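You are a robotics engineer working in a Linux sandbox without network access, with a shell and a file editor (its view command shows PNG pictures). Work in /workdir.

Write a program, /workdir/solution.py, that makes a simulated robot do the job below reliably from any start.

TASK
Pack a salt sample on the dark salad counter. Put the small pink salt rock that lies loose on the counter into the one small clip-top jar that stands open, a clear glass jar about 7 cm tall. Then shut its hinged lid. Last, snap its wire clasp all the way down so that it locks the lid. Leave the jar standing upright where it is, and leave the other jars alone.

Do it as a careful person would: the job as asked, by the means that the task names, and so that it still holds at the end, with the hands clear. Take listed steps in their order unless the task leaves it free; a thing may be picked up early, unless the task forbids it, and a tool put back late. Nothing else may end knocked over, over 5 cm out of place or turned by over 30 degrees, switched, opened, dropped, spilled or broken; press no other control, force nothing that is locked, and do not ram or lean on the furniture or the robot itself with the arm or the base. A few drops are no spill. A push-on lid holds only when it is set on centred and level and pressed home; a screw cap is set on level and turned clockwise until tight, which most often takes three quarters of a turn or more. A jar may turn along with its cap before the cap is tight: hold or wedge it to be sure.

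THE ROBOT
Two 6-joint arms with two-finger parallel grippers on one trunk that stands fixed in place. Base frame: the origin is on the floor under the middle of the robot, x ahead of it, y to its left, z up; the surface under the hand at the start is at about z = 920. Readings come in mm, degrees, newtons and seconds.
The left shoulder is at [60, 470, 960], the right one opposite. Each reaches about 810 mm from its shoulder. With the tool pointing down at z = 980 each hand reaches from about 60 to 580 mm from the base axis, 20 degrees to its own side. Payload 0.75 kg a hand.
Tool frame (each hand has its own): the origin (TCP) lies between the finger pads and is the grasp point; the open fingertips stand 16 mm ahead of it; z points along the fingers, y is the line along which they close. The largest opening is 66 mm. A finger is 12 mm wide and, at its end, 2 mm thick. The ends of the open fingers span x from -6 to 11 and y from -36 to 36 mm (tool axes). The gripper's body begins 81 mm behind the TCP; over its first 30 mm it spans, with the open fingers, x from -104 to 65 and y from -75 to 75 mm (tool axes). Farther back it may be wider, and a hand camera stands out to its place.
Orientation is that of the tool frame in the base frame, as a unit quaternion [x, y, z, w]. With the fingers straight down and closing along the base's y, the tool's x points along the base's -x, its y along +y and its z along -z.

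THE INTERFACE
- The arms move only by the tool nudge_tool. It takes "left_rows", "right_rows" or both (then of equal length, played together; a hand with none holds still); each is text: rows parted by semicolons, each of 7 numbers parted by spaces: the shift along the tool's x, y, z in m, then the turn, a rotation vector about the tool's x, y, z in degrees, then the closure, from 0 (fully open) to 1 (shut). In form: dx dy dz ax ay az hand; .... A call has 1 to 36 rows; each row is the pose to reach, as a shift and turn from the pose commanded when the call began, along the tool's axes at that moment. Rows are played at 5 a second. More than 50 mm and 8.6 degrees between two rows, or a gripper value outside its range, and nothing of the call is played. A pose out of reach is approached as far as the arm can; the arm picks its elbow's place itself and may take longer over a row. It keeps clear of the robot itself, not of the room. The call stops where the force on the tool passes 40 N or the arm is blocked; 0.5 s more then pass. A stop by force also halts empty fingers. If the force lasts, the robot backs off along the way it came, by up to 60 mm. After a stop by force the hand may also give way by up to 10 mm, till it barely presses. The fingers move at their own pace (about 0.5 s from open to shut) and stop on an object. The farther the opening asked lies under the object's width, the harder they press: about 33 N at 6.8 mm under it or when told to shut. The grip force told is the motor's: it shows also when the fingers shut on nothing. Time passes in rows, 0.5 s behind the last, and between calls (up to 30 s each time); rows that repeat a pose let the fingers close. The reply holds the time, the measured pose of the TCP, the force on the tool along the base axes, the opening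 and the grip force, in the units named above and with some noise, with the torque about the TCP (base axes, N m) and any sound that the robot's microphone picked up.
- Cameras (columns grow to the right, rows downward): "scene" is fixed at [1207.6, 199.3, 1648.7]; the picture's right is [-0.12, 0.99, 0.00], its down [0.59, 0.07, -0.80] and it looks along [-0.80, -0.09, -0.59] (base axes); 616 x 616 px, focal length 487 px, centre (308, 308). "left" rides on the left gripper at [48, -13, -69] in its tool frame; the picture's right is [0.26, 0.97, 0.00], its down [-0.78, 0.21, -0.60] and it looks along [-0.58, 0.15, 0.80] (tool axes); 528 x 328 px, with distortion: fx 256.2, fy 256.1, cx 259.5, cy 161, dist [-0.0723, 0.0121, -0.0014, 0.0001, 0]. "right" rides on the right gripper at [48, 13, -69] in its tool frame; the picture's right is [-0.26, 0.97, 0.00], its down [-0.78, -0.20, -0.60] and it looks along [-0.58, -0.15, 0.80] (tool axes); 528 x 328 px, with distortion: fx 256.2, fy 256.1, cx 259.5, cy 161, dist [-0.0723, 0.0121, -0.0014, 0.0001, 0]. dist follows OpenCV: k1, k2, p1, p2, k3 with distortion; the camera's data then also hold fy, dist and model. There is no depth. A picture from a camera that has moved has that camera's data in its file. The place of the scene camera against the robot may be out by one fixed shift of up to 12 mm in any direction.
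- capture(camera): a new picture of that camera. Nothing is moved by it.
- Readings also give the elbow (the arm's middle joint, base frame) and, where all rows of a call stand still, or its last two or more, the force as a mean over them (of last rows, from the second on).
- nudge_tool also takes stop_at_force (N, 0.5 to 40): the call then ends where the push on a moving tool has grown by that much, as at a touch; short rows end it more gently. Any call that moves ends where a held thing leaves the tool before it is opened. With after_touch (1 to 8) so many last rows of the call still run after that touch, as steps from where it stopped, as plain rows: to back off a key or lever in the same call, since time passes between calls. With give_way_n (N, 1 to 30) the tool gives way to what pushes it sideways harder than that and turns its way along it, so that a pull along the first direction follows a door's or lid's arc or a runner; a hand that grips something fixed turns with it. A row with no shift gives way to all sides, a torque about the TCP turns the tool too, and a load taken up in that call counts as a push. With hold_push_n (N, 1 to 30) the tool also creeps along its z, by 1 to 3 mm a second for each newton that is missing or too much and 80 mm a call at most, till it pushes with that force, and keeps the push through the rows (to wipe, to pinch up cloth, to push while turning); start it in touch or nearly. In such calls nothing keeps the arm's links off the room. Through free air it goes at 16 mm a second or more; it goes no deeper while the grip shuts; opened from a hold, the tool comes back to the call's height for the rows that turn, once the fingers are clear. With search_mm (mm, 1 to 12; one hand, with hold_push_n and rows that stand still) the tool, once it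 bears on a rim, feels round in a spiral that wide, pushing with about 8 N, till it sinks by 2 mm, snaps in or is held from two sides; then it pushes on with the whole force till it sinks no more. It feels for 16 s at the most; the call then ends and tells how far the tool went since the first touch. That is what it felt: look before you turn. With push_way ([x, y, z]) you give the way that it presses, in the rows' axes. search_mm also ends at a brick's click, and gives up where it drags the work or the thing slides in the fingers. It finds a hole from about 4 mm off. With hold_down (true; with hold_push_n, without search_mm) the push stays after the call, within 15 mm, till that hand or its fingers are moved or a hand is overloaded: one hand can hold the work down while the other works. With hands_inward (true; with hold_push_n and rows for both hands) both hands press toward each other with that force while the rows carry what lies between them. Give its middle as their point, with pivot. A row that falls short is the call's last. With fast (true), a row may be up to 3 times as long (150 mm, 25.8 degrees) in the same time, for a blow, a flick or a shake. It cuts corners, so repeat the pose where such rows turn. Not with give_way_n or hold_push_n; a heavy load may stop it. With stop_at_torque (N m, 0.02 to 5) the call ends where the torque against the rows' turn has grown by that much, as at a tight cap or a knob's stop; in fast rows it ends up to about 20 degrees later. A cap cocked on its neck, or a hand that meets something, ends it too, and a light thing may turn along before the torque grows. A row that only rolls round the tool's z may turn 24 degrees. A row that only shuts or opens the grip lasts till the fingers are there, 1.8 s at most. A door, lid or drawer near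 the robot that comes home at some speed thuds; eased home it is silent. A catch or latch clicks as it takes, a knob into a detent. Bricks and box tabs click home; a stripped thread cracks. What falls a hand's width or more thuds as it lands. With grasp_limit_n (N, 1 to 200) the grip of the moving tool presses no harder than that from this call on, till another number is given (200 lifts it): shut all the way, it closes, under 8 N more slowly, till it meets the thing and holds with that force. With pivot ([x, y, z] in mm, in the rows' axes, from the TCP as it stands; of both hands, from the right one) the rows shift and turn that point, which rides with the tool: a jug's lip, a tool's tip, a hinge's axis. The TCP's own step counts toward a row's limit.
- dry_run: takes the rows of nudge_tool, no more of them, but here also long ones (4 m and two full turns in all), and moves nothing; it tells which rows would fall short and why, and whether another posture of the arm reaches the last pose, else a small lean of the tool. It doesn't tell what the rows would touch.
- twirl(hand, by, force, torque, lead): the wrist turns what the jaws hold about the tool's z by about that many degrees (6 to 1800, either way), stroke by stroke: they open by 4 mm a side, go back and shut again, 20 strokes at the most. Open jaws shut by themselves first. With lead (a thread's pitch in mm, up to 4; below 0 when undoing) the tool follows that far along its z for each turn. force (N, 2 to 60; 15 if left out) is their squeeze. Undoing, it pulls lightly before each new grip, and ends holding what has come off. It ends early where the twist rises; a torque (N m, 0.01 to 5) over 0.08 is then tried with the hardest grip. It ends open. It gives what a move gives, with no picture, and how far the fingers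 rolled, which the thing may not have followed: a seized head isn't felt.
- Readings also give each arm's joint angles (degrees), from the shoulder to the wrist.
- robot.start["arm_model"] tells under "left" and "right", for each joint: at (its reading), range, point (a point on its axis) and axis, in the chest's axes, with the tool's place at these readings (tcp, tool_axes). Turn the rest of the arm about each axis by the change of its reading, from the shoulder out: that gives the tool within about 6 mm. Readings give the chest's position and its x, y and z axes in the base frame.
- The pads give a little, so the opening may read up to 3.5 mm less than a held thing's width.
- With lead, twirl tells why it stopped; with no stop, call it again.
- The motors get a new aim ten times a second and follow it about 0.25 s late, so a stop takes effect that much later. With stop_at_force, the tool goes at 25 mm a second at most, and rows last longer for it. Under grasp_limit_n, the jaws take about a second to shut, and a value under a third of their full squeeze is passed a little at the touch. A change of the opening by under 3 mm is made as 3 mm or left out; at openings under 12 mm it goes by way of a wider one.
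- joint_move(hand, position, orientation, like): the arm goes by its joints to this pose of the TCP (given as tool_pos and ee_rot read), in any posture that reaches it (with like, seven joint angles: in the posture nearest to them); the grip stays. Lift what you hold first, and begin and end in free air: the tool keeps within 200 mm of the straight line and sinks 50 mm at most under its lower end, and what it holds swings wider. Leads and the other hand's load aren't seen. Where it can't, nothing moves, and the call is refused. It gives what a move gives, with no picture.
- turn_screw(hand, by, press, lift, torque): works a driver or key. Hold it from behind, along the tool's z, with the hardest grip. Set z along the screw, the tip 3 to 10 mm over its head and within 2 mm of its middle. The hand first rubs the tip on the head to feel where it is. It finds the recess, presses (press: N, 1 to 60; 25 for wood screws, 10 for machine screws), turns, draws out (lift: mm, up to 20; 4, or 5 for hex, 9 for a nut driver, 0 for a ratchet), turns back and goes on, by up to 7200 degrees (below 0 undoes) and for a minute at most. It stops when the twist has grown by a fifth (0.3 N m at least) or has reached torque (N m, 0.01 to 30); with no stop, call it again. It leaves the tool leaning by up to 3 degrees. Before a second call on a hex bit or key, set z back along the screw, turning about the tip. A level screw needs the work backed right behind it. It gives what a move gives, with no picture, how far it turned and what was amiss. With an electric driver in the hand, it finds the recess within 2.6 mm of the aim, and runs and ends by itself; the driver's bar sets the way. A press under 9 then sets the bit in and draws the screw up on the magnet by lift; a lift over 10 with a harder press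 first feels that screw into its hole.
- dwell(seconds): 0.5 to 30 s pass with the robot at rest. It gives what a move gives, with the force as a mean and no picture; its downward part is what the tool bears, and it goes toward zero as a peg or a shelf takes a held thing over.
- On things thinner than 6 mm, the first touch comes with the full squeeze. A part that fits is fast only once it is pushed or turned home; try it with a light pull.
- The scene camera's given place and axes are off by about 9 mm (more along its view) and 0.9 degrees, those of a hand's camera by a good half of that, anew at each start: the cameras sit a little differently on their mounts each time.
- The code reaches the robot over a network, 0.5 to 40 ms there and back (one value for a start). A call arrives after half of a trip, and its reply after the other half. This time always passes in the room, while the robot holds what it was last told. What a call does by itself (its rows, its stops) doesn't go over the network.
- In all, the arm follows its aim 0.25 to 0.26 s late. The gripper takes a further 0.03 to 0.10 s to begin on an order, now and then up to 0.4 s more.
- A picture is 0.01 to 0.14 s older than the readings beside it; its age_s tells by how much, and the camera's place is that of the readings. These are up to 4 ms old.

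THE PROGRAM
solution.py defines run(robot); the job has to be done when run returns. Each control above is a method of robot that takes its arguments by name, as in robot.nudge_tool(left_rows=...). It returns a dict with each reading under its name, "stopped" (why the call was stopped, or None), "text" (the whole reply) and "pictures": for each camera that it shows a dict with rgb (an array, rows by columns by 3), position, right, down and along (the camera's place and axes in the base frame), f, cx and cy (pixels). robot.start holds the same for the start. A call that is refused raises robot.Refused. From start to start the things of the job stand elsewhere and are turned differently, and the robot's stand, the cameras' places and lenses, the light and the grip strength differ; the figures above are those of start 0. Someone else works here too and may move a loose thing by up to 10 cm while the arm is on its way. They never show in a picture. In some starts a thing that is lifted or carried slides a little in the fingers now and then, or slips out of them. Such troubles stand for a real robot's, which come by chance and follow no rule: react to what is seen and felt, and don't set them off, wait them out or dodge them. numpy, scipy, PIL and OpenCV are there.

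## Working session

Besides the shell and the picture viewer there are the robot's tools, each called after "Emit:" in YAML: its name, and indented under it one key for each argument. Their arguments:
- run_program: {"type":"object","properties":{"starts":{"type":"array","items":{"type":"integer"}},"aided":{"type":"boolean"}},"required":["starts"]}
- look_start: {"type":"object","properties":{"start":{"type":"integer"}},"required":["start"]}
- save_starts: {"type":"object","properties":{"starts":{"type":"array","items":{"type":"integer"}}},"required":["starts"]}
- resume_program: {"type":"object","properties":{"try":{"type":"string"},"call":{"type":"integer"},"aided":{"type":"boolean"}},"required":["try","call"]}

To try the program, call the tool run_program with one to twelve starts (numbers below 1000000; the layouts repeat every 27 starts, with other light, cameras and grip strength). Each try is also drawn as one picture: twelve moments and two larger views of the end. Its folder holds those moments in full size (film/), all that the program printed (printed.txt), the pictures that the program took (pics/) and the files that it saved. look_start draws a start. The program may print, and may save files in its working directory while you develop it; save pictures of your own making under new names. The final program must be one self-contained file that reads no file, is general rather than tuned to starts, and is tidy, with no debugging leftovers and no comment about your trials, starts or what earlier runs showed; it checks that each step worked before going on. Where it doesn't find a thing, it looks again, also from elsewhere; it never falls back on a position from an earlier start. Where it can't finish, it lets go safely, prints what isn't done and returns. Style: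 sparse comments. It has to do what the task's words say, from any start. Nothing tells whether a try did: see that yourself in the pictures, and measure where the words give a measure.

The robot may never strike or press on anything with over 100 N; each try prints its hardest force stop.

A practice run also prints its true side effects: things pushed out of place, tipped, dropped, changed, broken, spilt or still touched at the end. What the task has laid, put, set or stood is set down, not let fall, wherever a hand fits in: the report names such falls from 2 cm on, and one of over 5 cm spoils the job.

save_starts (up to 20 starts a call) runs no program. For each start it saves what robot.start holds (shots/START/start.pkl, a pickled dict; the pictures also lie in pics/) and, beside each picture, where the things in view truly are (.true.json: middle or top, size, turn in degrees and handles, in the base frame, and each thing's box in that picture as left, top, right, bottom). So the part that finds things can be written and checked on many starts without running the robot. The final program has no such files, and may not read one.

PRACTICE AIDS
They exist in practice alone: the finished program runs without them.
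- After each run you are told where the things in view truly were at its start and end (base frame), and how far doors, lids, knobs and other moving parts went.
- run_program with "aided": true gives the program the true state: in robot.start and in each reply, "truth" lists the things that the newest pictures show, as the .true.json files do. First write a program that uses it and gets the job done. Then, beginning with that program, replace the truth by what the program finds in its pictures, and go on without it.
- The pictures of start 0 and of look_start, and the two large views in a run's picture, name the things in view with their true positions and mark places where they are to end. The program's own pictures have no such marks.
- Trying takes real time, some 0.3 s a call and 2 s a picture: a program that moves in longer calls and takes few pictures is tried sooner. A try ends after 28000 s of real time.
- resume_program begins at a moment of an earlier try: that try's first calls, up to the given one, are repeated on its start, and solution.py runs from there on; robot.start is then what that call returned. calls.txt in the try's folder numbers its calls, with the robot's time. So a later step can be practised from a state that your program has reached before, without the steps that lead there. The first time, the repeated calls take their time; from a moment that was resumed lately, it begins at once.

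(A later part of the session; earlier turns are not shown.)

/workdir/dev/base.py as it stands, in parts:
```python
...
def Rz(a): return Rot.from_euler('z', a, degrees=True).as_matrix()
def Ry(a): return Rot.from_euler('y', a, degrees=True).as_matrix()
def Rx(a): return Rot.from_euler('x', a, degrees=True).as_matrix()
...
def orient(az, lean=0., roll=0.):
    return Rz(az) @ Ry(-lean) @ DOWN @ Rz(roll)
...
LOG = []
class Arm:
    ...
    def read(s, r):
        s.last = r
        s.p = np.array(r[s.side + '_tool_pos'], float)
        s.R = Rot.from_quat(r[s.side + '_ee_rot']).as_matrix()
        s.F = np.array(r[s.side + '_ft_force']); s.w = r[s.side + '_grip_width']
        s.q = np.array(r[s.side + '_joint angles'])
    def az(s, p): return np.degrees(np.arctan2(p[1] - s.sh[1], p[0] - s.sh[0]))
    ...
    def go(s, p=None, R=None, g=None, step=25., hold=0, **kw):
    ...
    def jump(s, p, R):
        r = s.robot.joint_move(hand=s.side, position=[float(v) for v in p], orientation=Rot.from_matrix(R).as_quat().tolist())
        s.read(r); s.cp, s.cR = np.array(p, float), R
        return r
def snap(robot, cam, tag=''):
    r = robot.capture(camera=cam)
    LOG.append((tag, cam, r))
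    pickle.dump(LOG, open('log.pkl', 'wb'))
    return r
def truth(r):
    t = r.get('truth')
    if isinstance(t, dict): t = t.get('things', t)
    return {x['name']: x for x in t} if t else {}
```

```bash
cd /workdir; ls -R runs/003_start0 | head -50; head -c 1800 runs/003_start0/printed.txt; cut -c1-150 runs/003_start0/calls.txt | head -20; cat > dev/mont.py <<'EOF'
import sys,glob
from PIL import Image, ImageDraw
def mont(files,out,cols=3,scale=1.0):
    ims=[Image.open(f).convert('RGB') for f in files]
    w=int(max(i.width for i in ims)*scale);h=int(max(i.height for i in ims)*scale)
    W=Image.new('RGB',(w*cols,h*((len(ims)+cols-1)//cols)))
    for k,i in enumerate(ims):
        i=i.resize((int(i.width*scale),int(i.height*scale)),Image.LANCZOS)
        ImageDraw.Draw(i).text((3,3),files[k].split('/')[-1],fill=(255,255,0))
        W.paste(i,(w*(k%cols),h*(k//cols)))
    W.save(out)
if __name__=='__main__':
    mont(sys.argv[3:],'/tmp/m.png',int(sys.argv[1]),float(sys.argv[2]))
EOF
python3 dev/mont.py 3 1 runs/003_start0/pics/*left.png
```

```text
runs/003_start0:
calls.txt
film
film.png
log.pkl
pics
printed.txt
solution.py

runs/003_start0/film:
00_0s.png
01_5s.png
02_5s.png
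03_11s.png
04_19s.png
05_25s.png
06_25s.png
07_25s.png
08_31s.png
09_33s.png
10_33s.png
11_33s.png

runs/003_start0/pics:
000_left.json
000_left.png
000_right.json
000_right.png
000_scene.json
000_scene.png
002_left.json
002_left.png
004_left.json
004_left.png
011_left.json
011_left.png
016_left.json
016_left.png
021_left.json
021_left.png
024_left.json
024_left.png
025_scene.json
025_scene.png
027_left.json
027_left.png
030_left.json
030_left.png
033_left.json
033_left.png
dict_keys(['stopped', 'text', 't', 'left_tool_pos', 'left_ee_rot', 'left_ft_force', 'left_ft_torque', 'left_grip_width', 'left_gripper_force', 'left_joint angles', 'left_elbow', 'right_tool_pos', 'right_ee_rot', 'right_ft_force', 'right_ft_torque', 'right_grip_width', 'right_gripper_force', 'right_joint angles', 'right_elbow', 'chest position', 'chest axes', 'truth', 'pictures', 'arm_model'])
[{'name': 'small pink salt rock', 'centre': [496.0, 296.0, 935.0], 'size': [27.0, 27.0, 29.0], 'yaw': 100.0, 'tilt': 0, 'foot_top_z': [920.0, 949.0]}, {'name': 'clip-top jar', 'centre': [510.0, 490.0, 956.0], 'size': [72.0, 68.0, 72.0], 'yaw': 88.0, 'tilt': 0, 'foot_top_z': [920.0, 992.0]}, {'name':
t: 1.4
left_tool_pos: [489.1, 488.4, 1134.8]
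left_ee_rot: [-0.021, 1.0, 0.0, -0.008]
left_ft_force: [-20.9, -2.0, -15.2]
left_ft_torque: [-0.06, -0.22, 0.06]
left_grip_width: 66.1
left_gripper_force: 0.1
left_joint angles: [-2.4, 19.0, 0.0, 49.5, 0.0, 112.5, -0.1]
left_elbow: [214.0, 477.0, 1224.1]
right_tool_pos: [300.4, -469.8, 1157.7]
right_ee_rot: [0.002, 1.0, 0.001, -0.003]
right_ft_force: [-1.0, 0.3, -1.3]
right_ft_torque: [-0.01, -0.29, -0.02]
right_grip_width: 66.1
right_gripper_force: 0.2
right_joint angles: [0.0, -19.3, 0.0, 90.9, 0.1, 108.8, 0.1]
right_elbow: [17.0, -470.0, 1263.0]
chest position: [-0.0, 0.1, 960.1]
chest axes: [[1.0, 0.0, 0.0], [0.0, 1.0, 0.0], [0.0, 0.0, 1.0]] dict_keys(['stopped', 'text', 't', 'left_tool_pos', 'left_ee_rot', 'left_ft_force', 'left_ft_torque', 'left_grip_width', 'left_gripper_force', 'left_joint angles', 'left_elbow', 'right_tool_pos', 'right_ee_rot', 'right_ft_force', 'right_ft_torque', 'right_grip_width', 'right_gripper_force', 'right_joint angles', 'right_elbow', 'chest position', 'chest axes', 'truth', 'pictures'])
 l t1.4 p [ 489.1  481 1.4 s joint_move
2 1.4 s capture
3 2.5 s nudge_tool
4 2.6 s capture
5 5.1 s dwell
6 5.2 s dry_run
7 5.9 s nudge_tool
8 8.6 s nudge_tool
9 9.8 s nudge_tool
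10 9.8 s capture
11 10.6 s nudge_tool
12 12.7 s nudge_tool
13 14.2 s nudge_tool
14 14.3 s capture
15 15.0 s nudge_tool
16 19.4 s nudge_tool
17 23.7 s nudge_tool
18 23.8 s capture
19 24.9 s nudge_tool
20 24.9 s capture
```

View /tmp/m.png

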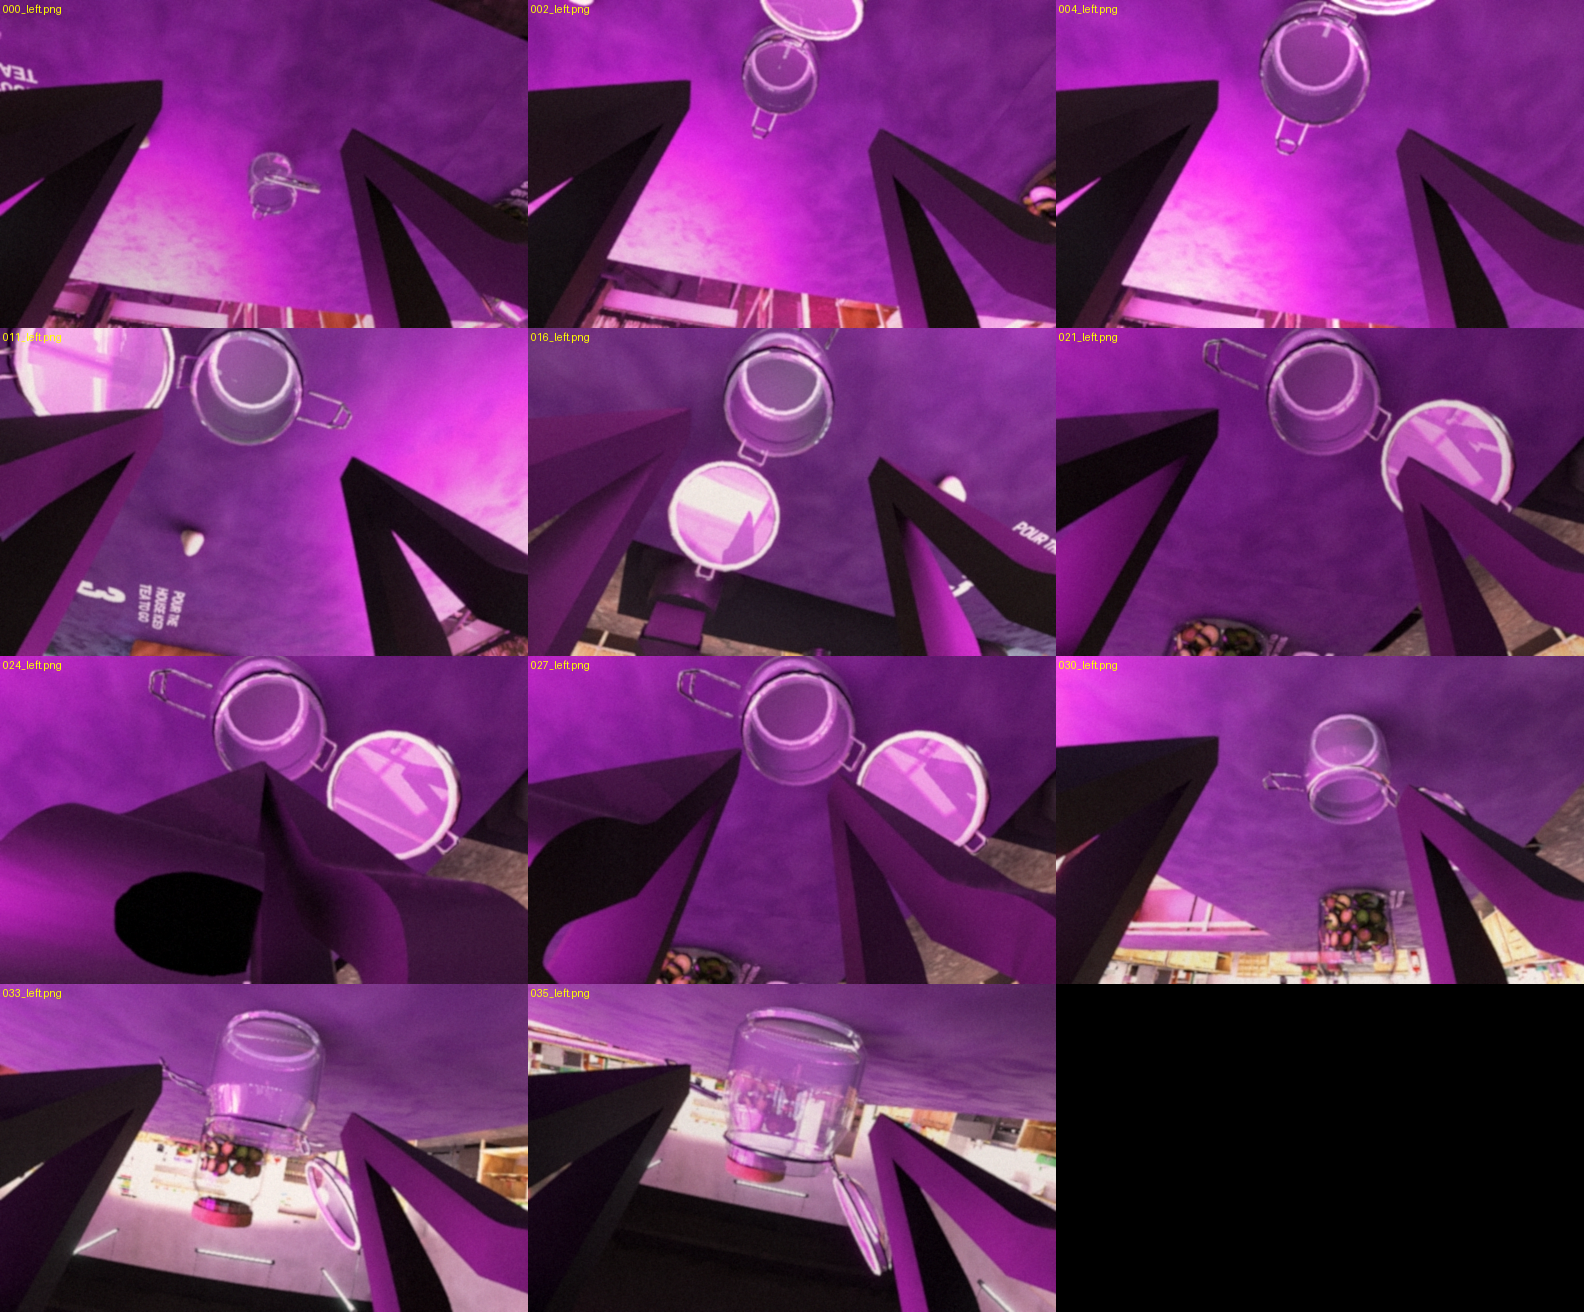

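View /workdir/runs/003_start0/film.png

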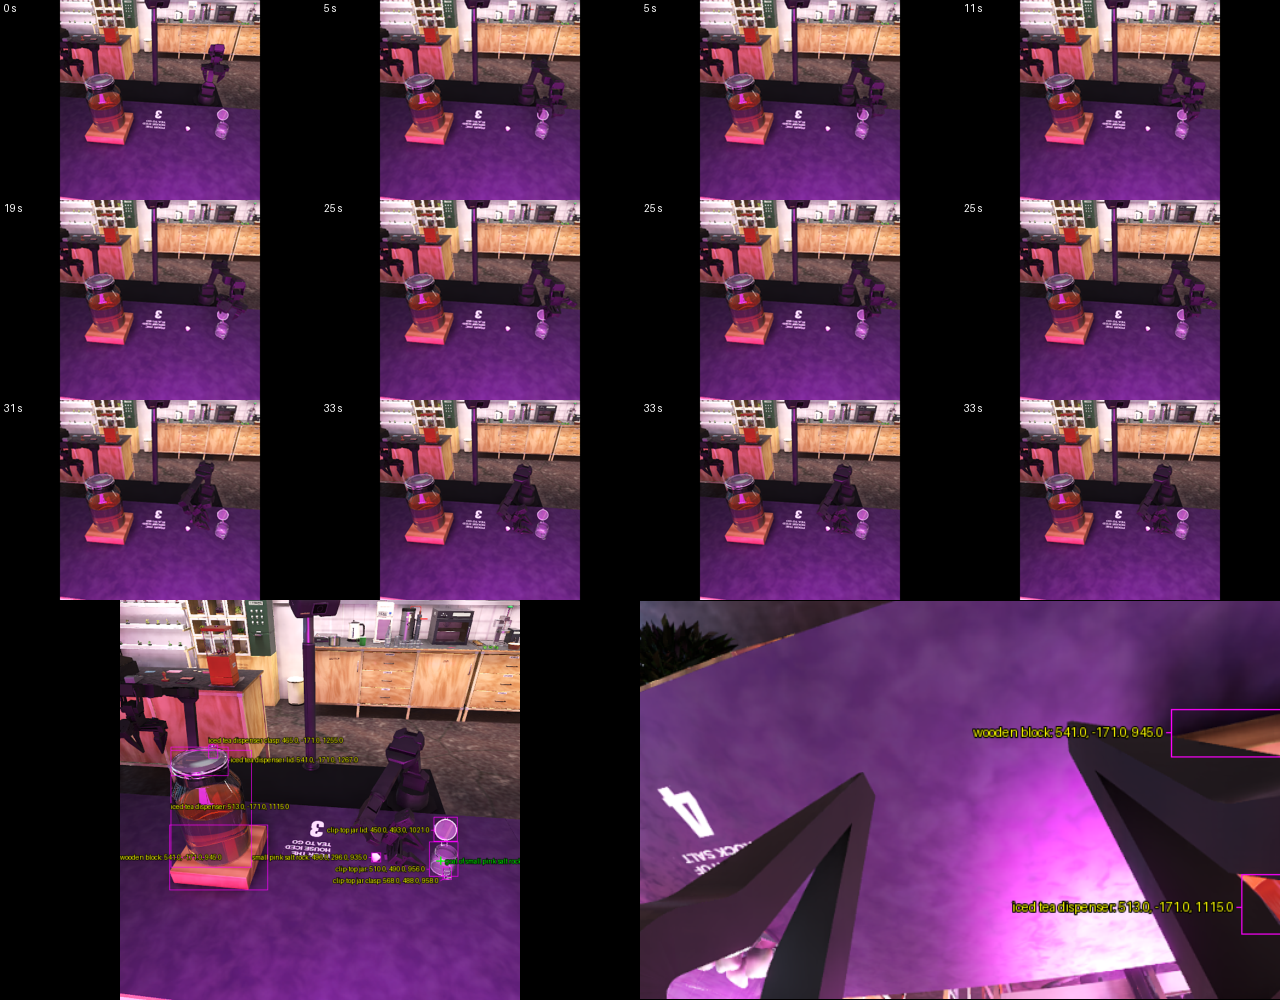

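```bash
cd /workdir
python3 -c "
from PIL import Image
W=Image.new('RGB',(1800,1400))
p='runs/003_start0/pics/'
W.paste(Image.open(p+'035_left.png').crop((150,15,400,305)).rotate(180).resize((875,1015),Image.BICUBIC),(0,0))
W.paste(Image.open(p+'024_left.png').crop((140,0,470,210)).resize((924,588),Image.BICUBIC),(876,0))
W.paste(Image.open(p+'033_left.png').crop((150,15,380,275)).rotate(180).resize((713,806),Image.BICUBIC),(876,590))
W.paste(Image.open(p+'011_left.png').crop((160,10,370,120)).resize((735,385),Image.BICUBIC),(0,1015))
W.save('/tmp/z.png')"
```

```text
(no output)
```

View /tmp/z.png

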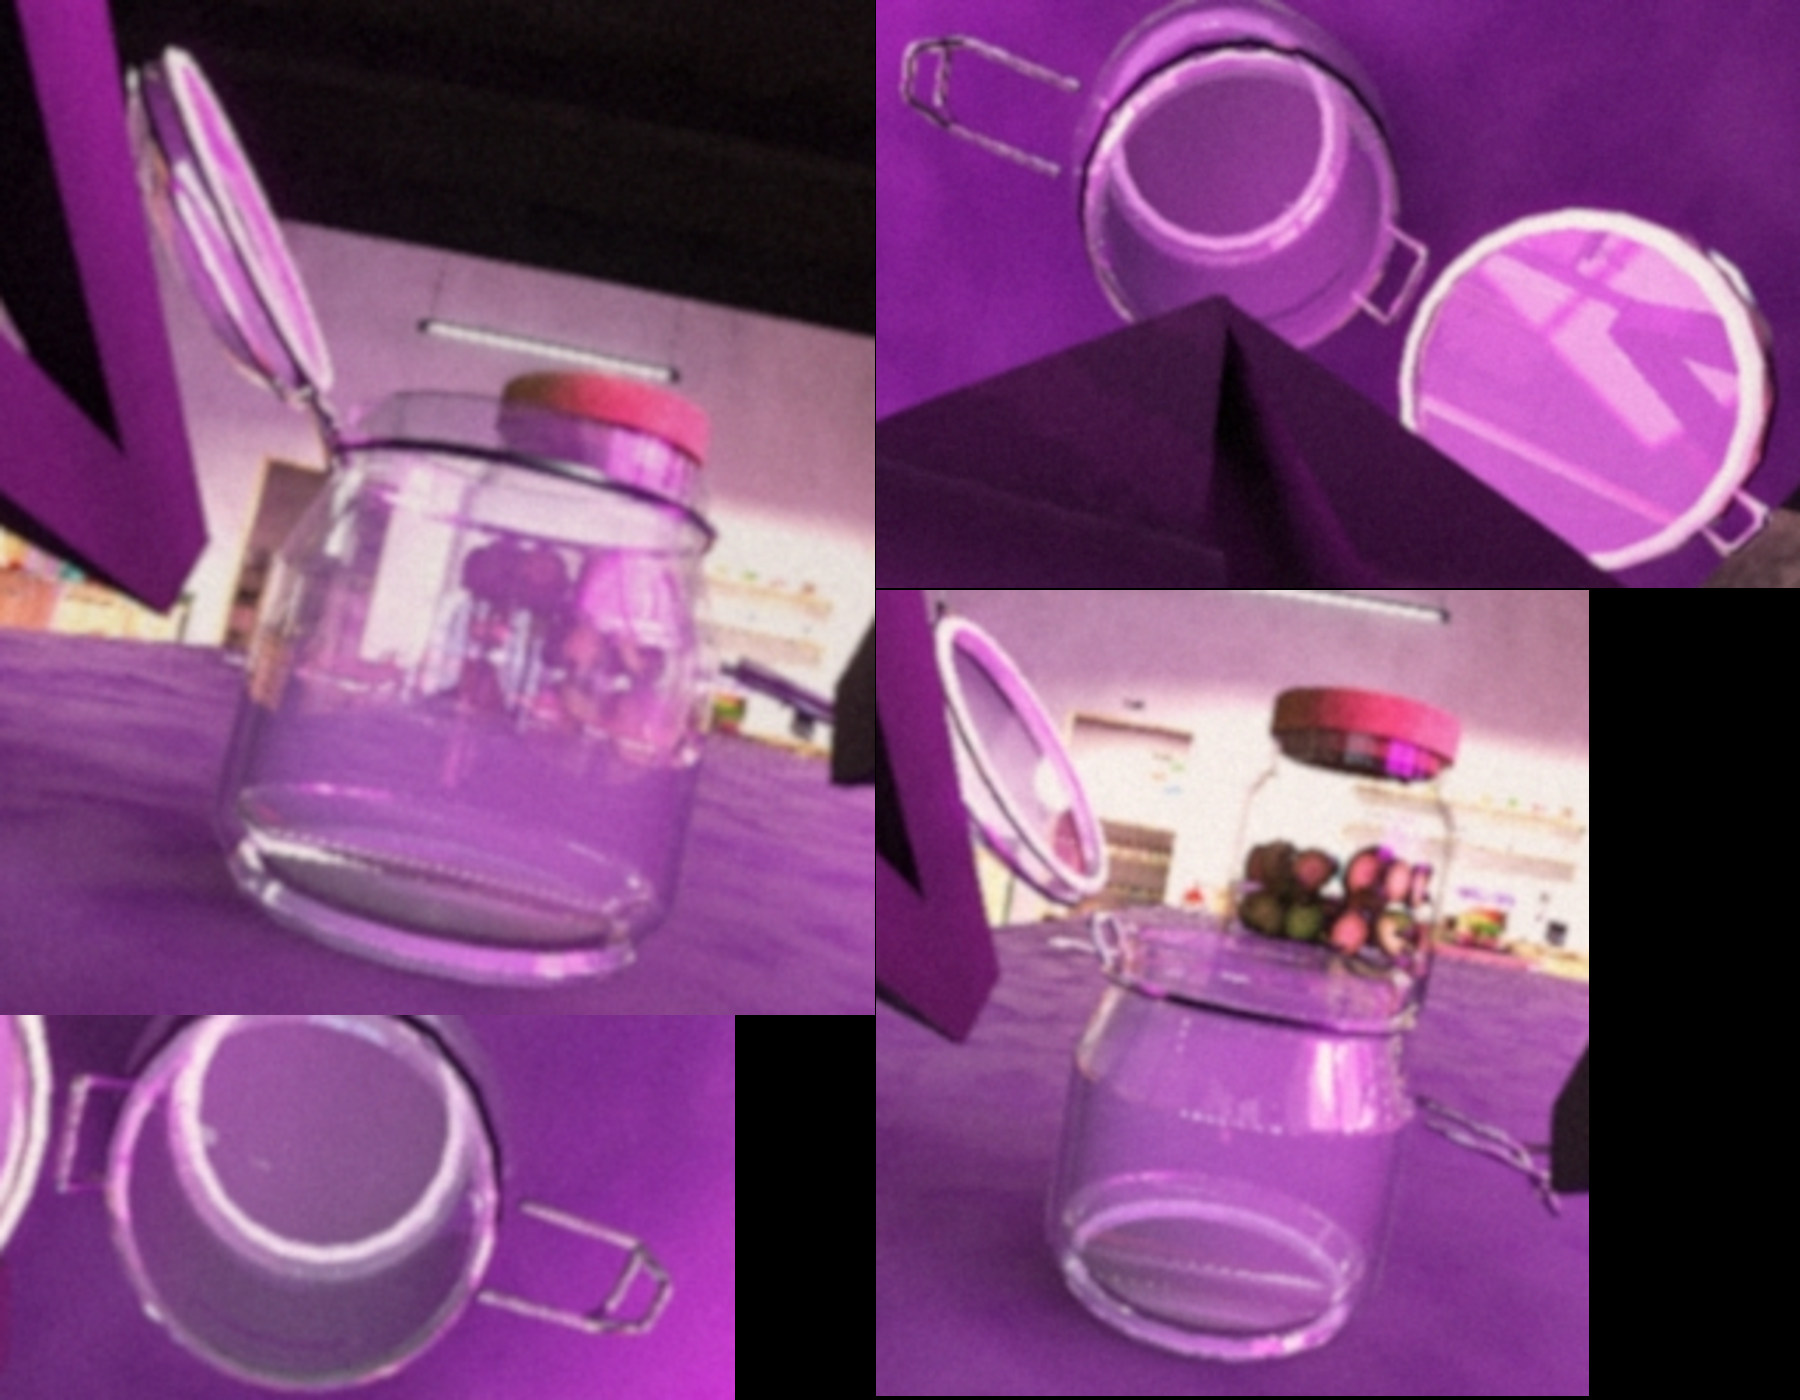

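```bash
cd /workdir; cat >> dev/base.py <<'EOF'
L1, L2, L3, OFF = 305.9, 300., 199.7, 11.23
def fk(side, q):
    s = -1 if side == 'left' else 1
    R = Rz(s * q[0]); p = np.array([60., -470. * s, 960.])
    p = p + R @ Ry(q[1] + OFF) @ [0, 0, L1]
    R = R @ Ry(q[1] + q[3]); p = p + R @ [0, 0, L2]
    R = R @ Rz(s * q[4]) @ Ry(q[5]) @ Rz(s * q[6])
    return p + R @ [0, 0, L3], R
def ik(side, p, R):
    s = -1 if side == 'left' else 1
    w = np.array(p) - R[:, 2] * L3 - [60., -470. * s, 960.]
    d = np.linalg.norm(w)
    if d > L1 + L2 - 1: return None
    a1 = np.degrees(np.arctan2(w[1], w[0]))
    bend = 180 - np.degrees(np.arccos((L1**2 + L2**2 - d * d) / (2 * L1 * L2)))
    up = np.degrees(np.arctan2(np.hypot(w[0], w[1]), w[2]) - np.arccos((L1**2 + d * d - L2**2) / (2 * L1 * d)))
    M = (Rz(a1) @ Ry(up + bend)).T @ R
    a, b, c = Rot.from_matrix(M).as_euler('ZYZ', degrees=True)
    q = np.array([s * a1, up - OFF, 0, bend + OFF, s * a, b, s * c])
    if q[1] > 68 or q[5] > 123 or abs(q[6]) > 172 or abs(q[4]) > 172 or bend < 20: return None
    return q
EOF
cat dev/base.py > solution.py; cat >> solution.py <<'EOF'
def run(robot):
    T = truth(robot.start)
    LOG.append(('start', None, robot.start))
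    j = T['clip-top jar']; J = np.array(j['centre']); J[2] = j['foot_top_z'][0]
    rng = np.random.default_rng(int(J[0]))
    arms = [Arm(robot, 'left'), Arm(robot, 'right')]
    for a in arms:
        a.home = a.sh + [190, -np.sign(a.sh[1]) * 120, 250]
        a.jump(a.home, orient(a.az(a.home), 15))
    for a in arms:
        if np.linalg.norm((J - a.sh)[:2]) > 740: continue
        sg = 1 if a.side == 'left' else -1
        c = np.array([48, -13 * sg, -69.]); ray = np.array([-.45, .13 * sg, .88]); ray /= np.linalg.norm(ray)
        n = 0
        for k in range(5000):
            R = Rz(a.az(J)) @ Rx(rng.uniform(-20, 20)) @ orient(0, rng.uniform(-10, 45), rng.uniform(-170, 170))
            v = R @ ray
            if v[2] > -.7: continue
            p = J + [0, 0, 65] - v * rng.uniform(170, 240) - R @ c
            if p[2] < J[2] + 175 or ik(a.side, p, R) is None or ik(a.side, p + [0, 0, 30], R) is None: continue
            try:
                a.jump(p + [0, 0, 30], R)
            except robot.Refused as e:
                print(e); continue
            a.go(p, R, hold=2); r = robot.dwell(seconds=.5); a.read(r)
            LOG.append(('state', None, r)); snap(robot, a.side, 'look')
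            a.go(p + [0, 0, 30], R)
            n += 1
            if n == 8: break
        a.jump(a.home, orient(a.az(a.home), 15))
EOF
python3 -c "
exec(open('dev/base.py').read())
d=pickle.load(open('runs/003_start0/log.pkl','rb'))
for s in (0,5,7):
  st=pickle.load(open(f'shots/{s}/start.pkl','rb'))
  for side in ('left','right'):
    p,R=fk(side,st[side+'_joint angles']);print(p,st[side+'_tool_pos'],Rot.from_matrix(R.T@Rot.from_quat(st[side+'_ee_rot']).as_matrix()).as_rotvec(degrees=True),ik(side,p,R),st[side+'_joint angles'])
"
```

```text
[ 325.7  417.7 1180.5] [325.7, 417.9, 1179.9] [-0.1  0.1  0. ] [ 11.2 -12.2   0.   79.8  -0.1 112.8  11.2] [11.2, -12.2, 0.0, 79.8, -0.1, 112.8, 11.2]
[ 300.3 -469.7 1157.9] [300.4, -469.8, 1157.7] [-0.  -0.1  0.2] [  0.  -19.3   0.   90.9   0.1 108.8   0.1] [0.0, -19.3, 0.0, 90.9, 0.1, 108.8, 0.1]
[ 253.   659.  1171.8] [253.1, 658.7, 1171.8] [0. 0. 0.] [-44.4 -12.2   0.   81.6  -0.  112.2 -44.4] [-44.4, -12.2, 0.0, 81.6, 0.0, 112.2, -44.4]
[ 269.7 -108.3 1173. ] [269.4, -108.2, 1173.0] [-0.1  0.   0.1] [ 59.9  21.2   0.   37.8   0.  121.9  59.8] [59.9, 21.2, 0.0, 37.8, 0.0, 121.9, 59.8]
[ 305.6  180.  1180.9] [305.8, 180.3, 1181.2] [-0.  -0.1 -0. ] [ 49.7  11.1   0.   51.6   0.1 118.1  49.7] [49.7, 11.1, 0.0, 51.6, 0.1, 118.1, 49.7]
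[ 268.4 -110.5 1181.2] [268.6, -110.3, 1180.8] [-0.  -0.1 -0. ] None [59.9, 21.9, 0.0, 34.8, 0.0, 124.0, 59.8]
```

Emit:
run_program:
  starts: [0,1,2,7,9,10,11,23]
  aided: true

```text
start 0: the program ran to its end; ended at 50 s after 43 calls; force stops 0; side effects: none; picture: runs/004_start0/film.png
truly, at the start (base frame, mm): small pink salt rock middle [496.0, 296.0, 935.0], turned 100.0 degrees; clip-top jar middle [510.0, 490.0, 956.0], turned 88.0 degrees; clip-top jar lid middle [450.0, 493.0, 1021.0], turned to 125.0 degrees (shut 0.0, open 125.0); clip-top jar clasp middle [568.0, 488.0, 958.0], turned to 100.0 degrees (shut 0.0, open 100.0); iced tea dispenser clasp middle [465.0, -171.0, 1255.0], turned to 0.0 degrees (shut 0.0, open 100.0); iced tea dispenser middle [513.0, -171.0, 1115.0], turned -90.0 degrees; iced tea dispenser lid middle [541.0, -171.0, 1267.0], turned to -0.0 degrees (shut 0.0, open 125.0); wooden block middle [541.0, -171.0, 945.0], turned -90.0 degrees
truly, at the end (base frame, mm): small pink salt rock middle [496.0, 296.0, 935.0], turned 100.0 degrees; clip-top jar middle [510.0, 490.0, 956.0], turned 88.0 degrees; clip-top jar lid middle [450.0, 493.0, 1021.0], turned to 125.0 degrees (shut 0.0, open 125.0); clip-top jar clasp middle [568.0, 488.0, 958.0], turned to 100.0 degrees (shut 0.0, open 100.0); iced tea dispenser tap middle [393.0, -171.0, 1036.0], turned to 0.0 degrees (shut 0.0, open 90.0); iced tea dispenser clasp middle [465.0, -171.0, 1255.0], turned to 0.0 degrees (shut 0.0, open 100.0); iced tea dispenser lid middle [541.0, -171.0, 1267.0], turned to -0.0 degrees (shut 0.0, open 125.0); iced tea dispenser middle [513.0, -171.0, 1115.0], turned -90.0 degrees; wooden block middle [541.0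, -171.0, 945.0], turned -90.0 degrees
truly, parts that move: clip-top jar lid turns from 0 (shut) to 125 (open) degrees: 125 at the start, 125 to 125 on the way, 125 at the end; clip-top jar clasp turns from 0 (shut) to 100 (open) degrees: 100 at the start, 100 to 100 on the way, 100 at the end; iced tea dispenser clasp turns from 0 (shut) to 100 (open) degrees: 0 at the start, 0 to 0 on the way, 0 at the end; iced tea dispenser lid turns from 0 (shut) to 125 (open) degrees: -0 at the start, -0 to -0 on the way, -0 at the end; iced tea dispenser tap turns from 0 (shut) to 90 (open) degrees: 0 at the start, 0 to 0 on the way, 0 at the end

start 1: the program ran to its end; ended at 107 s after 84 calls; force stops 0; side effects: none; picture: runs/004_start1/film.png
truly, at the start (base frame, mm): small pink salt rock middle [392.0, 222.0, 935.0], turned 143.0 degrees; clip-top jar middle [469.0, -21.0, 956.0], turned 2.0 degrees; clip-top jar lid middle [467.0, 40.0, 1021.0], turned to 125.0 degrees (shut 0.0, open 125.0); clip-top jar clasp middle [471.0, -78.0, 958.0], turned to 100.0 degrees (shut 0.0, open 100.0); big cork lid middle [425.0, -433.0, 1129.0], turned 87.0 degrees; clump of cucumber slices middle [375.0, -425.0, 1021.0], turned -99.0 degrees; clump of cucumber slices middle [384.0, -404.0, 983.0], turned -126.0 degrees; clump of cucumber slices middle [456.0, -394.0, 1021.0], turned 141.0 degrees; clump of cucumber slices middle [402.0, -389.0, 945.0], turned -153.0 degrees; big pickle jar middle [425.0, -433.0, 1020.0], turned 87.0 degrees; clump of cucumber slices middle [375.0, -430.0, 945.0], turned -93.0 degrees; clump of cucumber slices middle [379.0, -453.0, 983.0], turned -66.0 degrees; clump of cucumber slices middle [393.0, -472.0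, 1021.0], turned -39.0 degrees; clump of cucumber slices middle [474.0, -441.0, 1021.0], turned 81.0 degrees
truly, at the end (base frame, mm): small pink salt rock middle [392.0, 222.0, 935.0], turned 143.0 degrees; clip-top jar middle [469.0, -21.0, 956.0], turned 2.0 degrees; clip-top jar lid middle [467.0, 40.0, 1021.0], turned to 125.0 degrees (shut 0.0, open 125.0); clip-top jar clasp middle [471.0, -78.0, 958.0], turned to 100.0 degrees (shut 0.0, open 100.0); big cork lid middle [425.0, -433.0, 1129.0], turned 87.0 degrees; clump of cucumber slices middle [375.0, -425.0, 1021.0], turned -99.0 degrees; clump of cucumber slices middle [407.0, -386.0, 1021.0], turned -159.0 degrees; clump of cucumber slices middle [393.0, -472.0, 1021.0], turned -39.0 degrees; clump of cucumber slices middle [384.0, -404.0, 983.0], turned -126.0 degrees; clump of cucumber slices middle [379.0, -453.0, 983.0], turned -66.0 degrees; clump of cucumber slices middle [456.0, -394.0, 1021.0], turned 141.0 degrees; big pickle jar middle [425.0, -433.0, 1020.0], turned 87.0 degrees; clump of cucumber slices middle [430.0, -383.0, 983.0], turned 174.0 degrees; clump of cucumber slices middle [442.0, -480.0, 1021.0], turned 21.0 degrees; clump of cucumber slices middle [375.0, -430.0, 945.0], turned -93.0 degrees; clump of cucumber slices middle [402.0, -389.0, 945.0], turned -153.0 degrees
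truly, parts that move: clip-top jar lid turns from 0 (shut) to 125 (open) degrees: 125 at the start, 125 to 125 on the way, 125 at the end; clip-top jar clasp turns from 0 (shut) to 100 (open) degrees: 100 at the start, 100 to 100 on the way, 100 at the end

start 2: the program ran to its end; ended at 98 s after 84 calls; force stops 0; side effects: none; picture: runs/004_start2/film.png
truly, at the start (base frame, mm): small pink salt rock middle [577.0, -9.0, 939.0], turned 179.0 degrees; clip-top jar middle [480.0, -112.0, 960.0], turned -64.0 degrees; clip-top jar lid middle [535.0, -86.0, 1025.0], turned to 125.0 degrees (shut 0.0, open 125.0); clip-top jar clasp middle [429.0, -137.0, 962.0], turned to 100.0 degrees (shut 0.0, open 100.0)
truly, at the end (base frame, mm): small pink salt rock middle [577.0, -9.0, 939.0], turned 179.0 degrees; clip-top jar middle [480.0, -112.0, 960.0], turned -64.0 degrees; clip-top jar lid middle [535.0, -86.0, 1025.0], turned to 125.0 degrees (shut 0.0, open 125.0); clip-top jar clasp middle [429.0, -137.0, 962.0], turned to 100.0 degrees (shut 0.0, open 100.0)
truly, parts that move: clip-top jar lid turns from 0 (shut) to 125 (open) degrees: 125 at the start, 125 to 125 on the way, 125 at the end; clip-top jar clasp turns from 0 (shut) to 100 (open) degrees: 100 at the start, 100 to 100 on the way, 100 at the end

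start 7: the program ran to its end; ended at 102 s after 84 calls; force stops 0; side effects: none; picture: runs/004_start7/film.png
truly, at the start (base frame, mm): small pink salt rock middle [361.0, 252.0, 938.0], turned -161.0 degrees; clip-top jar middle [403.0, -12.0, 959.0], turned 153.0 degrees; clip-top jar lid middle [375.0, -67.0, 1024.0], turned to 125.0 degrees (shut 0.0, open 125.0); clip-top jar clasp middle [428.0, 39.0, 961.0], turned to 100.0 degrees (shut 0.0, open 100.0); clump of cucumber slices middle [474.0, -426.0, 1024.0], turned -98.0 degrees; clump of cucumber slices middle [483.0, -405.0, 986.0], turned -125.0 degrees; big cork lid middle [524.0, -433.0, 1132.0], turned 88.0 degrees
truly, at the end (base frame, mm): small pink salt rock middle [361.0, 252.0, 938.0], turned -161.0 degrees; clip-top jar middle [403.0, -12.0, 959.0], turned 153.0 degrees; clip-top jar lid middle [375.0, -67.0, 1024.0], turned to 125.0 degrees (shut 0.0, open 125.0); clip-top jar clasp middle [428.0, 39.0, 961.0], turned to 100.0 degrees (shut 0.0, open 100.0); big cork lid middle [524.0, -433.0, 1132.0], turned 88.0 degrees; clump of cucumber slices middle [474.0, -426.0, 1024.0], turned -98.0 degrees; clump of cucumber slices middle [505.0, -387.0, 1024.0], turned -158.0 degrees; clump of cucumber slices middle [483.0, -405.0, 986.0], turned -125.0 degrees; clump of cucumber slices middle [493.0, -473.0, 1024.0], turned -38.0 degrees; clump of cucumber slices middle [478.0, -454.0, 986.0], turned -65.0 degrees; clump of cucumber slices middle [474.0, -431.0, 948.0], turned -92.0 degrees; big pickle jar middle [524.0, -433.0, 1023.0], turned 88.0 degrees; clump of cucumber slices middle [528.0, -384.0, 986.0], turned 175.0 degrees; clump of cucumber slices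 middle [555.0, -394.0, 1024.0], turned 142.0 degrees; clump of cucumber slices middle [500.0, -389.0, 948.0], turned -152.0 degrees; clump of cucumber slices middle [542.0, -480.0, 1024.0], turned 22.0 degrees
truly, parts that move: clip-top jar lid turns from 0 (shut) to 125 (open) degrees: 125 at the start, 125 to 125 on the way, 125 at the end; clip-top jar clasp turns from 0 (shut) to 100 (open) degrees: 100 at the start, 100 to 100 on the way, 100 at the end

start 9: the program ran to its end; ended at 107 s after 84 calls; force stops 0; side effects: none; picture: runs/004_start9/film.png
truly, at the start (base frame, mm): small pink salt rock middle [542.0, 141.0, 928.0], turned 171.0 degrees; clip-top jar middle [466.0, -44.0, 950.0], turned -94.0 degrees; clip-top jar lid middle [527.0, -49.0, 1015.0], turned to 125.0 degrees (shut 0.0, open 125.0); clip-top jar clasp middle [408.0, -40.0, 952.0], turned to 100.0 degrees (shut 0.0, open 100.0)
truly, at the end (base frame, mm): small pink salt rock middle [542.0, 141.0, 928.0], turned 171.0 degrees; clip-top jar middle [466.0, -44.0, 950.0], turned -94.0 degrees; clip-top jar lid middle [527.0, -49.0, 1015.0], turned to 125.0 degrees (shut 0.0, open 125.0); clip-top jar clasp middle [408.0, -40.0, 952.0], turned to 100.0 degrees (shut 0.0, open 100.0); big cork lid middle [491.0, -572.0, 1123.0], turned 87.0 degrees; clump of cucumber slices middle [473.0, -526.0, 1015.0], turned -159.0 degrees; clump of cucumber slices middle [442.0, -565.0, 1015.0], turned -99.0 degrees; clump of cucumber slices middle [450.0, -543.0, 977.0], turned -126.0 degrees; clump of cucumber slices middle [496.0, -522.0, 977.0], turned 174.0 degrees; clump of cucumber slices middle [522.0, -533.0, 1015.0], turned 141.0 degrees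; clump of cucumber slices middle [468.0, -528.0, 939.0], turned -153.0 degrees; clump of cucumber slices middle [460.0, -611.0, 1015.0], turned -39.0 degrees; clump of cucumber slices middle [446.0, -593.0, 977.0], turned -66.0 degrees; big pickle jar middle [491.0, -572.0, 1014.0], turned 87.0 degrees; clump of cucumber slices middle [441.0, -570.0, 939.0], turned -93.0 degrees; clump of cucumber slices middle [540.0, -580.0, 1015.0], turned 81.0 degrees
truly, parts that move: clip-top jar lid turns from 0 (shut) to 125 (open) degrees: 125 at the start, 125 to 125 on the way, 125 at the end; clip-top jar clasp turns from 0 (shut) to 100 (open) degrees: 100 at the start, 100 to 100 on the way, 100 at the end

start 10: the program ran to its end; ended at 106 s after 84 calls; force stops 0; side effects: none; picture: runs/004_start10/film.png
truly, at the start (base frame, mm): small pink salt rock middle [486.0, 116.0, 936.0], turned 115.0 degrees; clip-top jar middle [427.0, -78.0, 958.0], turned 170.0 degrees; clip-top jar lid middle [417.0, -138.0, 1023.0], turned to 125.0 degrees (shut 0.0, open 125.0); clip-top jar clasp middle [437.0, -21.0, 960.0], turned to 100.0 degrees (shut 0.0, open 100.0)
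truly, at the end (base frame, mm): small pink salt rock middle [486.0, 116.0, 936.0], turned 115.0 degrees; clip-top jar middle [427.0, -78.0, 958.0], turned 170.0 degrees; clip-top jar lid middle [417.0, -138.0, 1023.0], turned to 125.0 degrees (shut 0.0, open 125.0); clip-top jar clasp middle [437.0, -21.0, 960.0], turned to 100.0 degrees (shut 0.0, open 100.0); clump of cucumber slices middle [497.0, -543.0, 1023.0], turned -100.0 degrees; big cork lid middle [546.0, -552.0, 1131.0], turned 86.0 degrees; clump of cucumber slices middle [530.0, -505.0, 1023.0], turned -160.0 degrees; clump of cucumber slices middle [507.0, -522.0, 985.0], turned -127.0 degrees; clump of cucumber slices middle [500.0, -572.0, 985.0], turned -67.0 degrees; clump of cucumber slices middle [514.0, -590.0, 1023.0], turned -40.0 degrees; clump of cucumber slices middle [553.0, -503.0, 985.0], turned 173.0 degrees; clump of cucumber slices middle [497.0, -549.0, 947.0], turned -94.0 degrees; clump of cucumber slices middle [525.0, -507.0, 947.0], turned -154.0 degrees; clump of cucumber slices middle [579.0, -514.0, 1023.0], turned 140.0 degrees; big pickle jar middle [546.0, -552.0, 1022.0], turned 86.0 degrees; clump of cucumber slices middle [563.0, -599.0, 1023.0], turned 20.0 degrees
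truly, parts that move: clip-top jar lid turns from 0 (shut) to 125 (open) degrees: 125 at the start, 125 to 125 on the way, 125 at the end; clip-top jar clasp turns from 0 (shut) to 100 (open) degrees: 100 at the start, 100 to 100 on the way, 100 at the end

start 11: the program ran to its end; ended at 98 s after 84 calls; force stops 0; side effects: none; picture: runs/004_start11/film.png
truly, at the start (base frame, mm): small pink salt rock middle [484.0, 48.0, 937.0], turned 178.0 degrees; clip-top jar middle [405.0, -100.0, 958.0], turned 84.0 degrees; clip-top jar lid middle [344.0, -94.0, 1023.0], turned to 125.0 degrees (shut 0.0, open 125.0); clip-top jar clasp middle [462.0, -105.0, 960.0], turned to 100.0 degrees (shut 0.0, open 100.0); clump of cucumber slices middle [505.0, -502.0, 1023.0], turned -162.0 degrees; big cork lid middle [521.0, -550.0, 1131.0], turned 84.0 degrees; clump of cucumber slices middle [529.0, -501.0, 985.0], turned 171.0 degrees; clump of cucumber slices middle [554.0, -513.0, 1023.0], turned 138.0 degrees
truly, at the end (base frame, mm): small pink salt rock middle [484.0, 48.0, 937.0], turned 178.0 degrees; clip-top jar middle [405.0, -100.0, 958.0], turned 85.0 degrees; clip-top jar lid middle [344.0, -94.0, 1023.0], turned to 125.0 degrees (shut 0.0, open 125.0); clip-top jar clasp middle [462.0, -105.0, 960.0], turned to 100.0 degrees (shut 0.0, open 100.0); clump of cucumber slices middle [472.0, -539.0, 1023.0], turned -102.0 degrees; big cork lid middle [521.0, -550.0, 1131.0], turned 84.0 degrees; clump of cucumber slices middle [505.0, -502.0, 1023.0], turned -162.0 degrees; clump of cucumber slices middle [482.0, -518.0, 985.0], turned -129.0 degrees; clump of cucumber slices middle [474.0, -568.0, 985.0], turned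 -69.0 degrees; clump of cucumber slices middle [487.0, -587.0, 1023.0], turned -42.0 degrees; clump of cucumber slices middle [529.0, -501.0, 985.0], turned 171.0 degrees; clump of cucumber slices middle [501.0, -504.0, 947.0], turned -156.0 degrees; clump of cucumber slices middle [471.0, -545.0, 947.0], turned -96.0 degrees; clump of cucumber slices middle [554.0, -513.0, 1023.0], turned 138.0 degrees; big pickle jar middle [521.0, -550.0, 1022.0], turned 84.0 degrees; clump of cucumber slices middle [536.0, -598.0, 1023.0], turned 18.0 degrees
truly, parts that move: clip-top jar lid turns from 0 (shut) to 125 (open) degrees: 125 at the start, 125 to 125 on the way, 125 at the end; clip-top jar clasp turns from 0 (shut) to 100 (open) degrees: 100 at the start, 100 to 100 on the way, 100 at the end

start 23: the program ran to its end; ended at 97 s after 84 calls; force stops 0; side effects: none; picture: runs/004_start23/film.png
truly, at the start (base frame, mm): small pink salt rock middle [479.0, 76.0, 937.0], turned -125.0 degrees; clip-top jar middle [429.0, -59.0, 959.0], turned 133.0 degrees; clip-top jar lid middle [384.0, -101.0, 1024.0], turned to 125.0 degrees (shut 0.0, open 125.0); clip-top jar clasp middle [470.0, -20.0, 961.0], turned to 100.0 degrees (shut 0.0, open 100.0)
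truly, at the end (base frame, mm): small pink salt rock middle [479.0, 76.0, 937.0], turned -125.0 degrees; clip-top jar middle [429.0, -59.0, 959.0], turned 133.0 degrees; clip-top jar lid middle [384.0, -101.0, 1024.0], turned to 125.0 degrees (shut 0.0, open 125.0); clip-top jar clasp middle [470.0, -20.0, 961.0], turned to 100.0 degrees (shut 0.0, open 100.0); clump of cucumber slices middle [588.0, -480.0, 1024.0], turned -92.0 degrees; clump of cucumber slices middle [614.0, -438.0, 1024.0], turned -152.0 degrees; big cork lid middle [638.0, -482.0, 1132.0], turned 94.0 degrees; clump of cucumber slices middle [594.0, -458.0, 986.0], turned -119.0 degrees; clump of cucumber slices middle [595.0, -508.0, 986.0], turned -59.0 degrees; clump of cucumber slices middle [588.0, -485.0, 948.0], turned -86.0 degrees; clump of cucumber slices middle [610.0, -440.0, 948.0], turned -146.0 degrees; clump of cucumber slices middle [637.0, -432.0, 986.0], turned -179.0 degrees; iced tea dispenser middle [690.0, 456.0, 1118.0], turned 94.0 degrees
truly, parts that move: clip-top jar lid turns from 0 (shut) to 125 (open) degrees: 125 at the start, 125 to 125 on the way, 125 at the end; clip-top jar clasp turns from 0 (shut) to 100 (open) degrees: 100 at the start, 100 to 100 on the way, 100 at the end
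```

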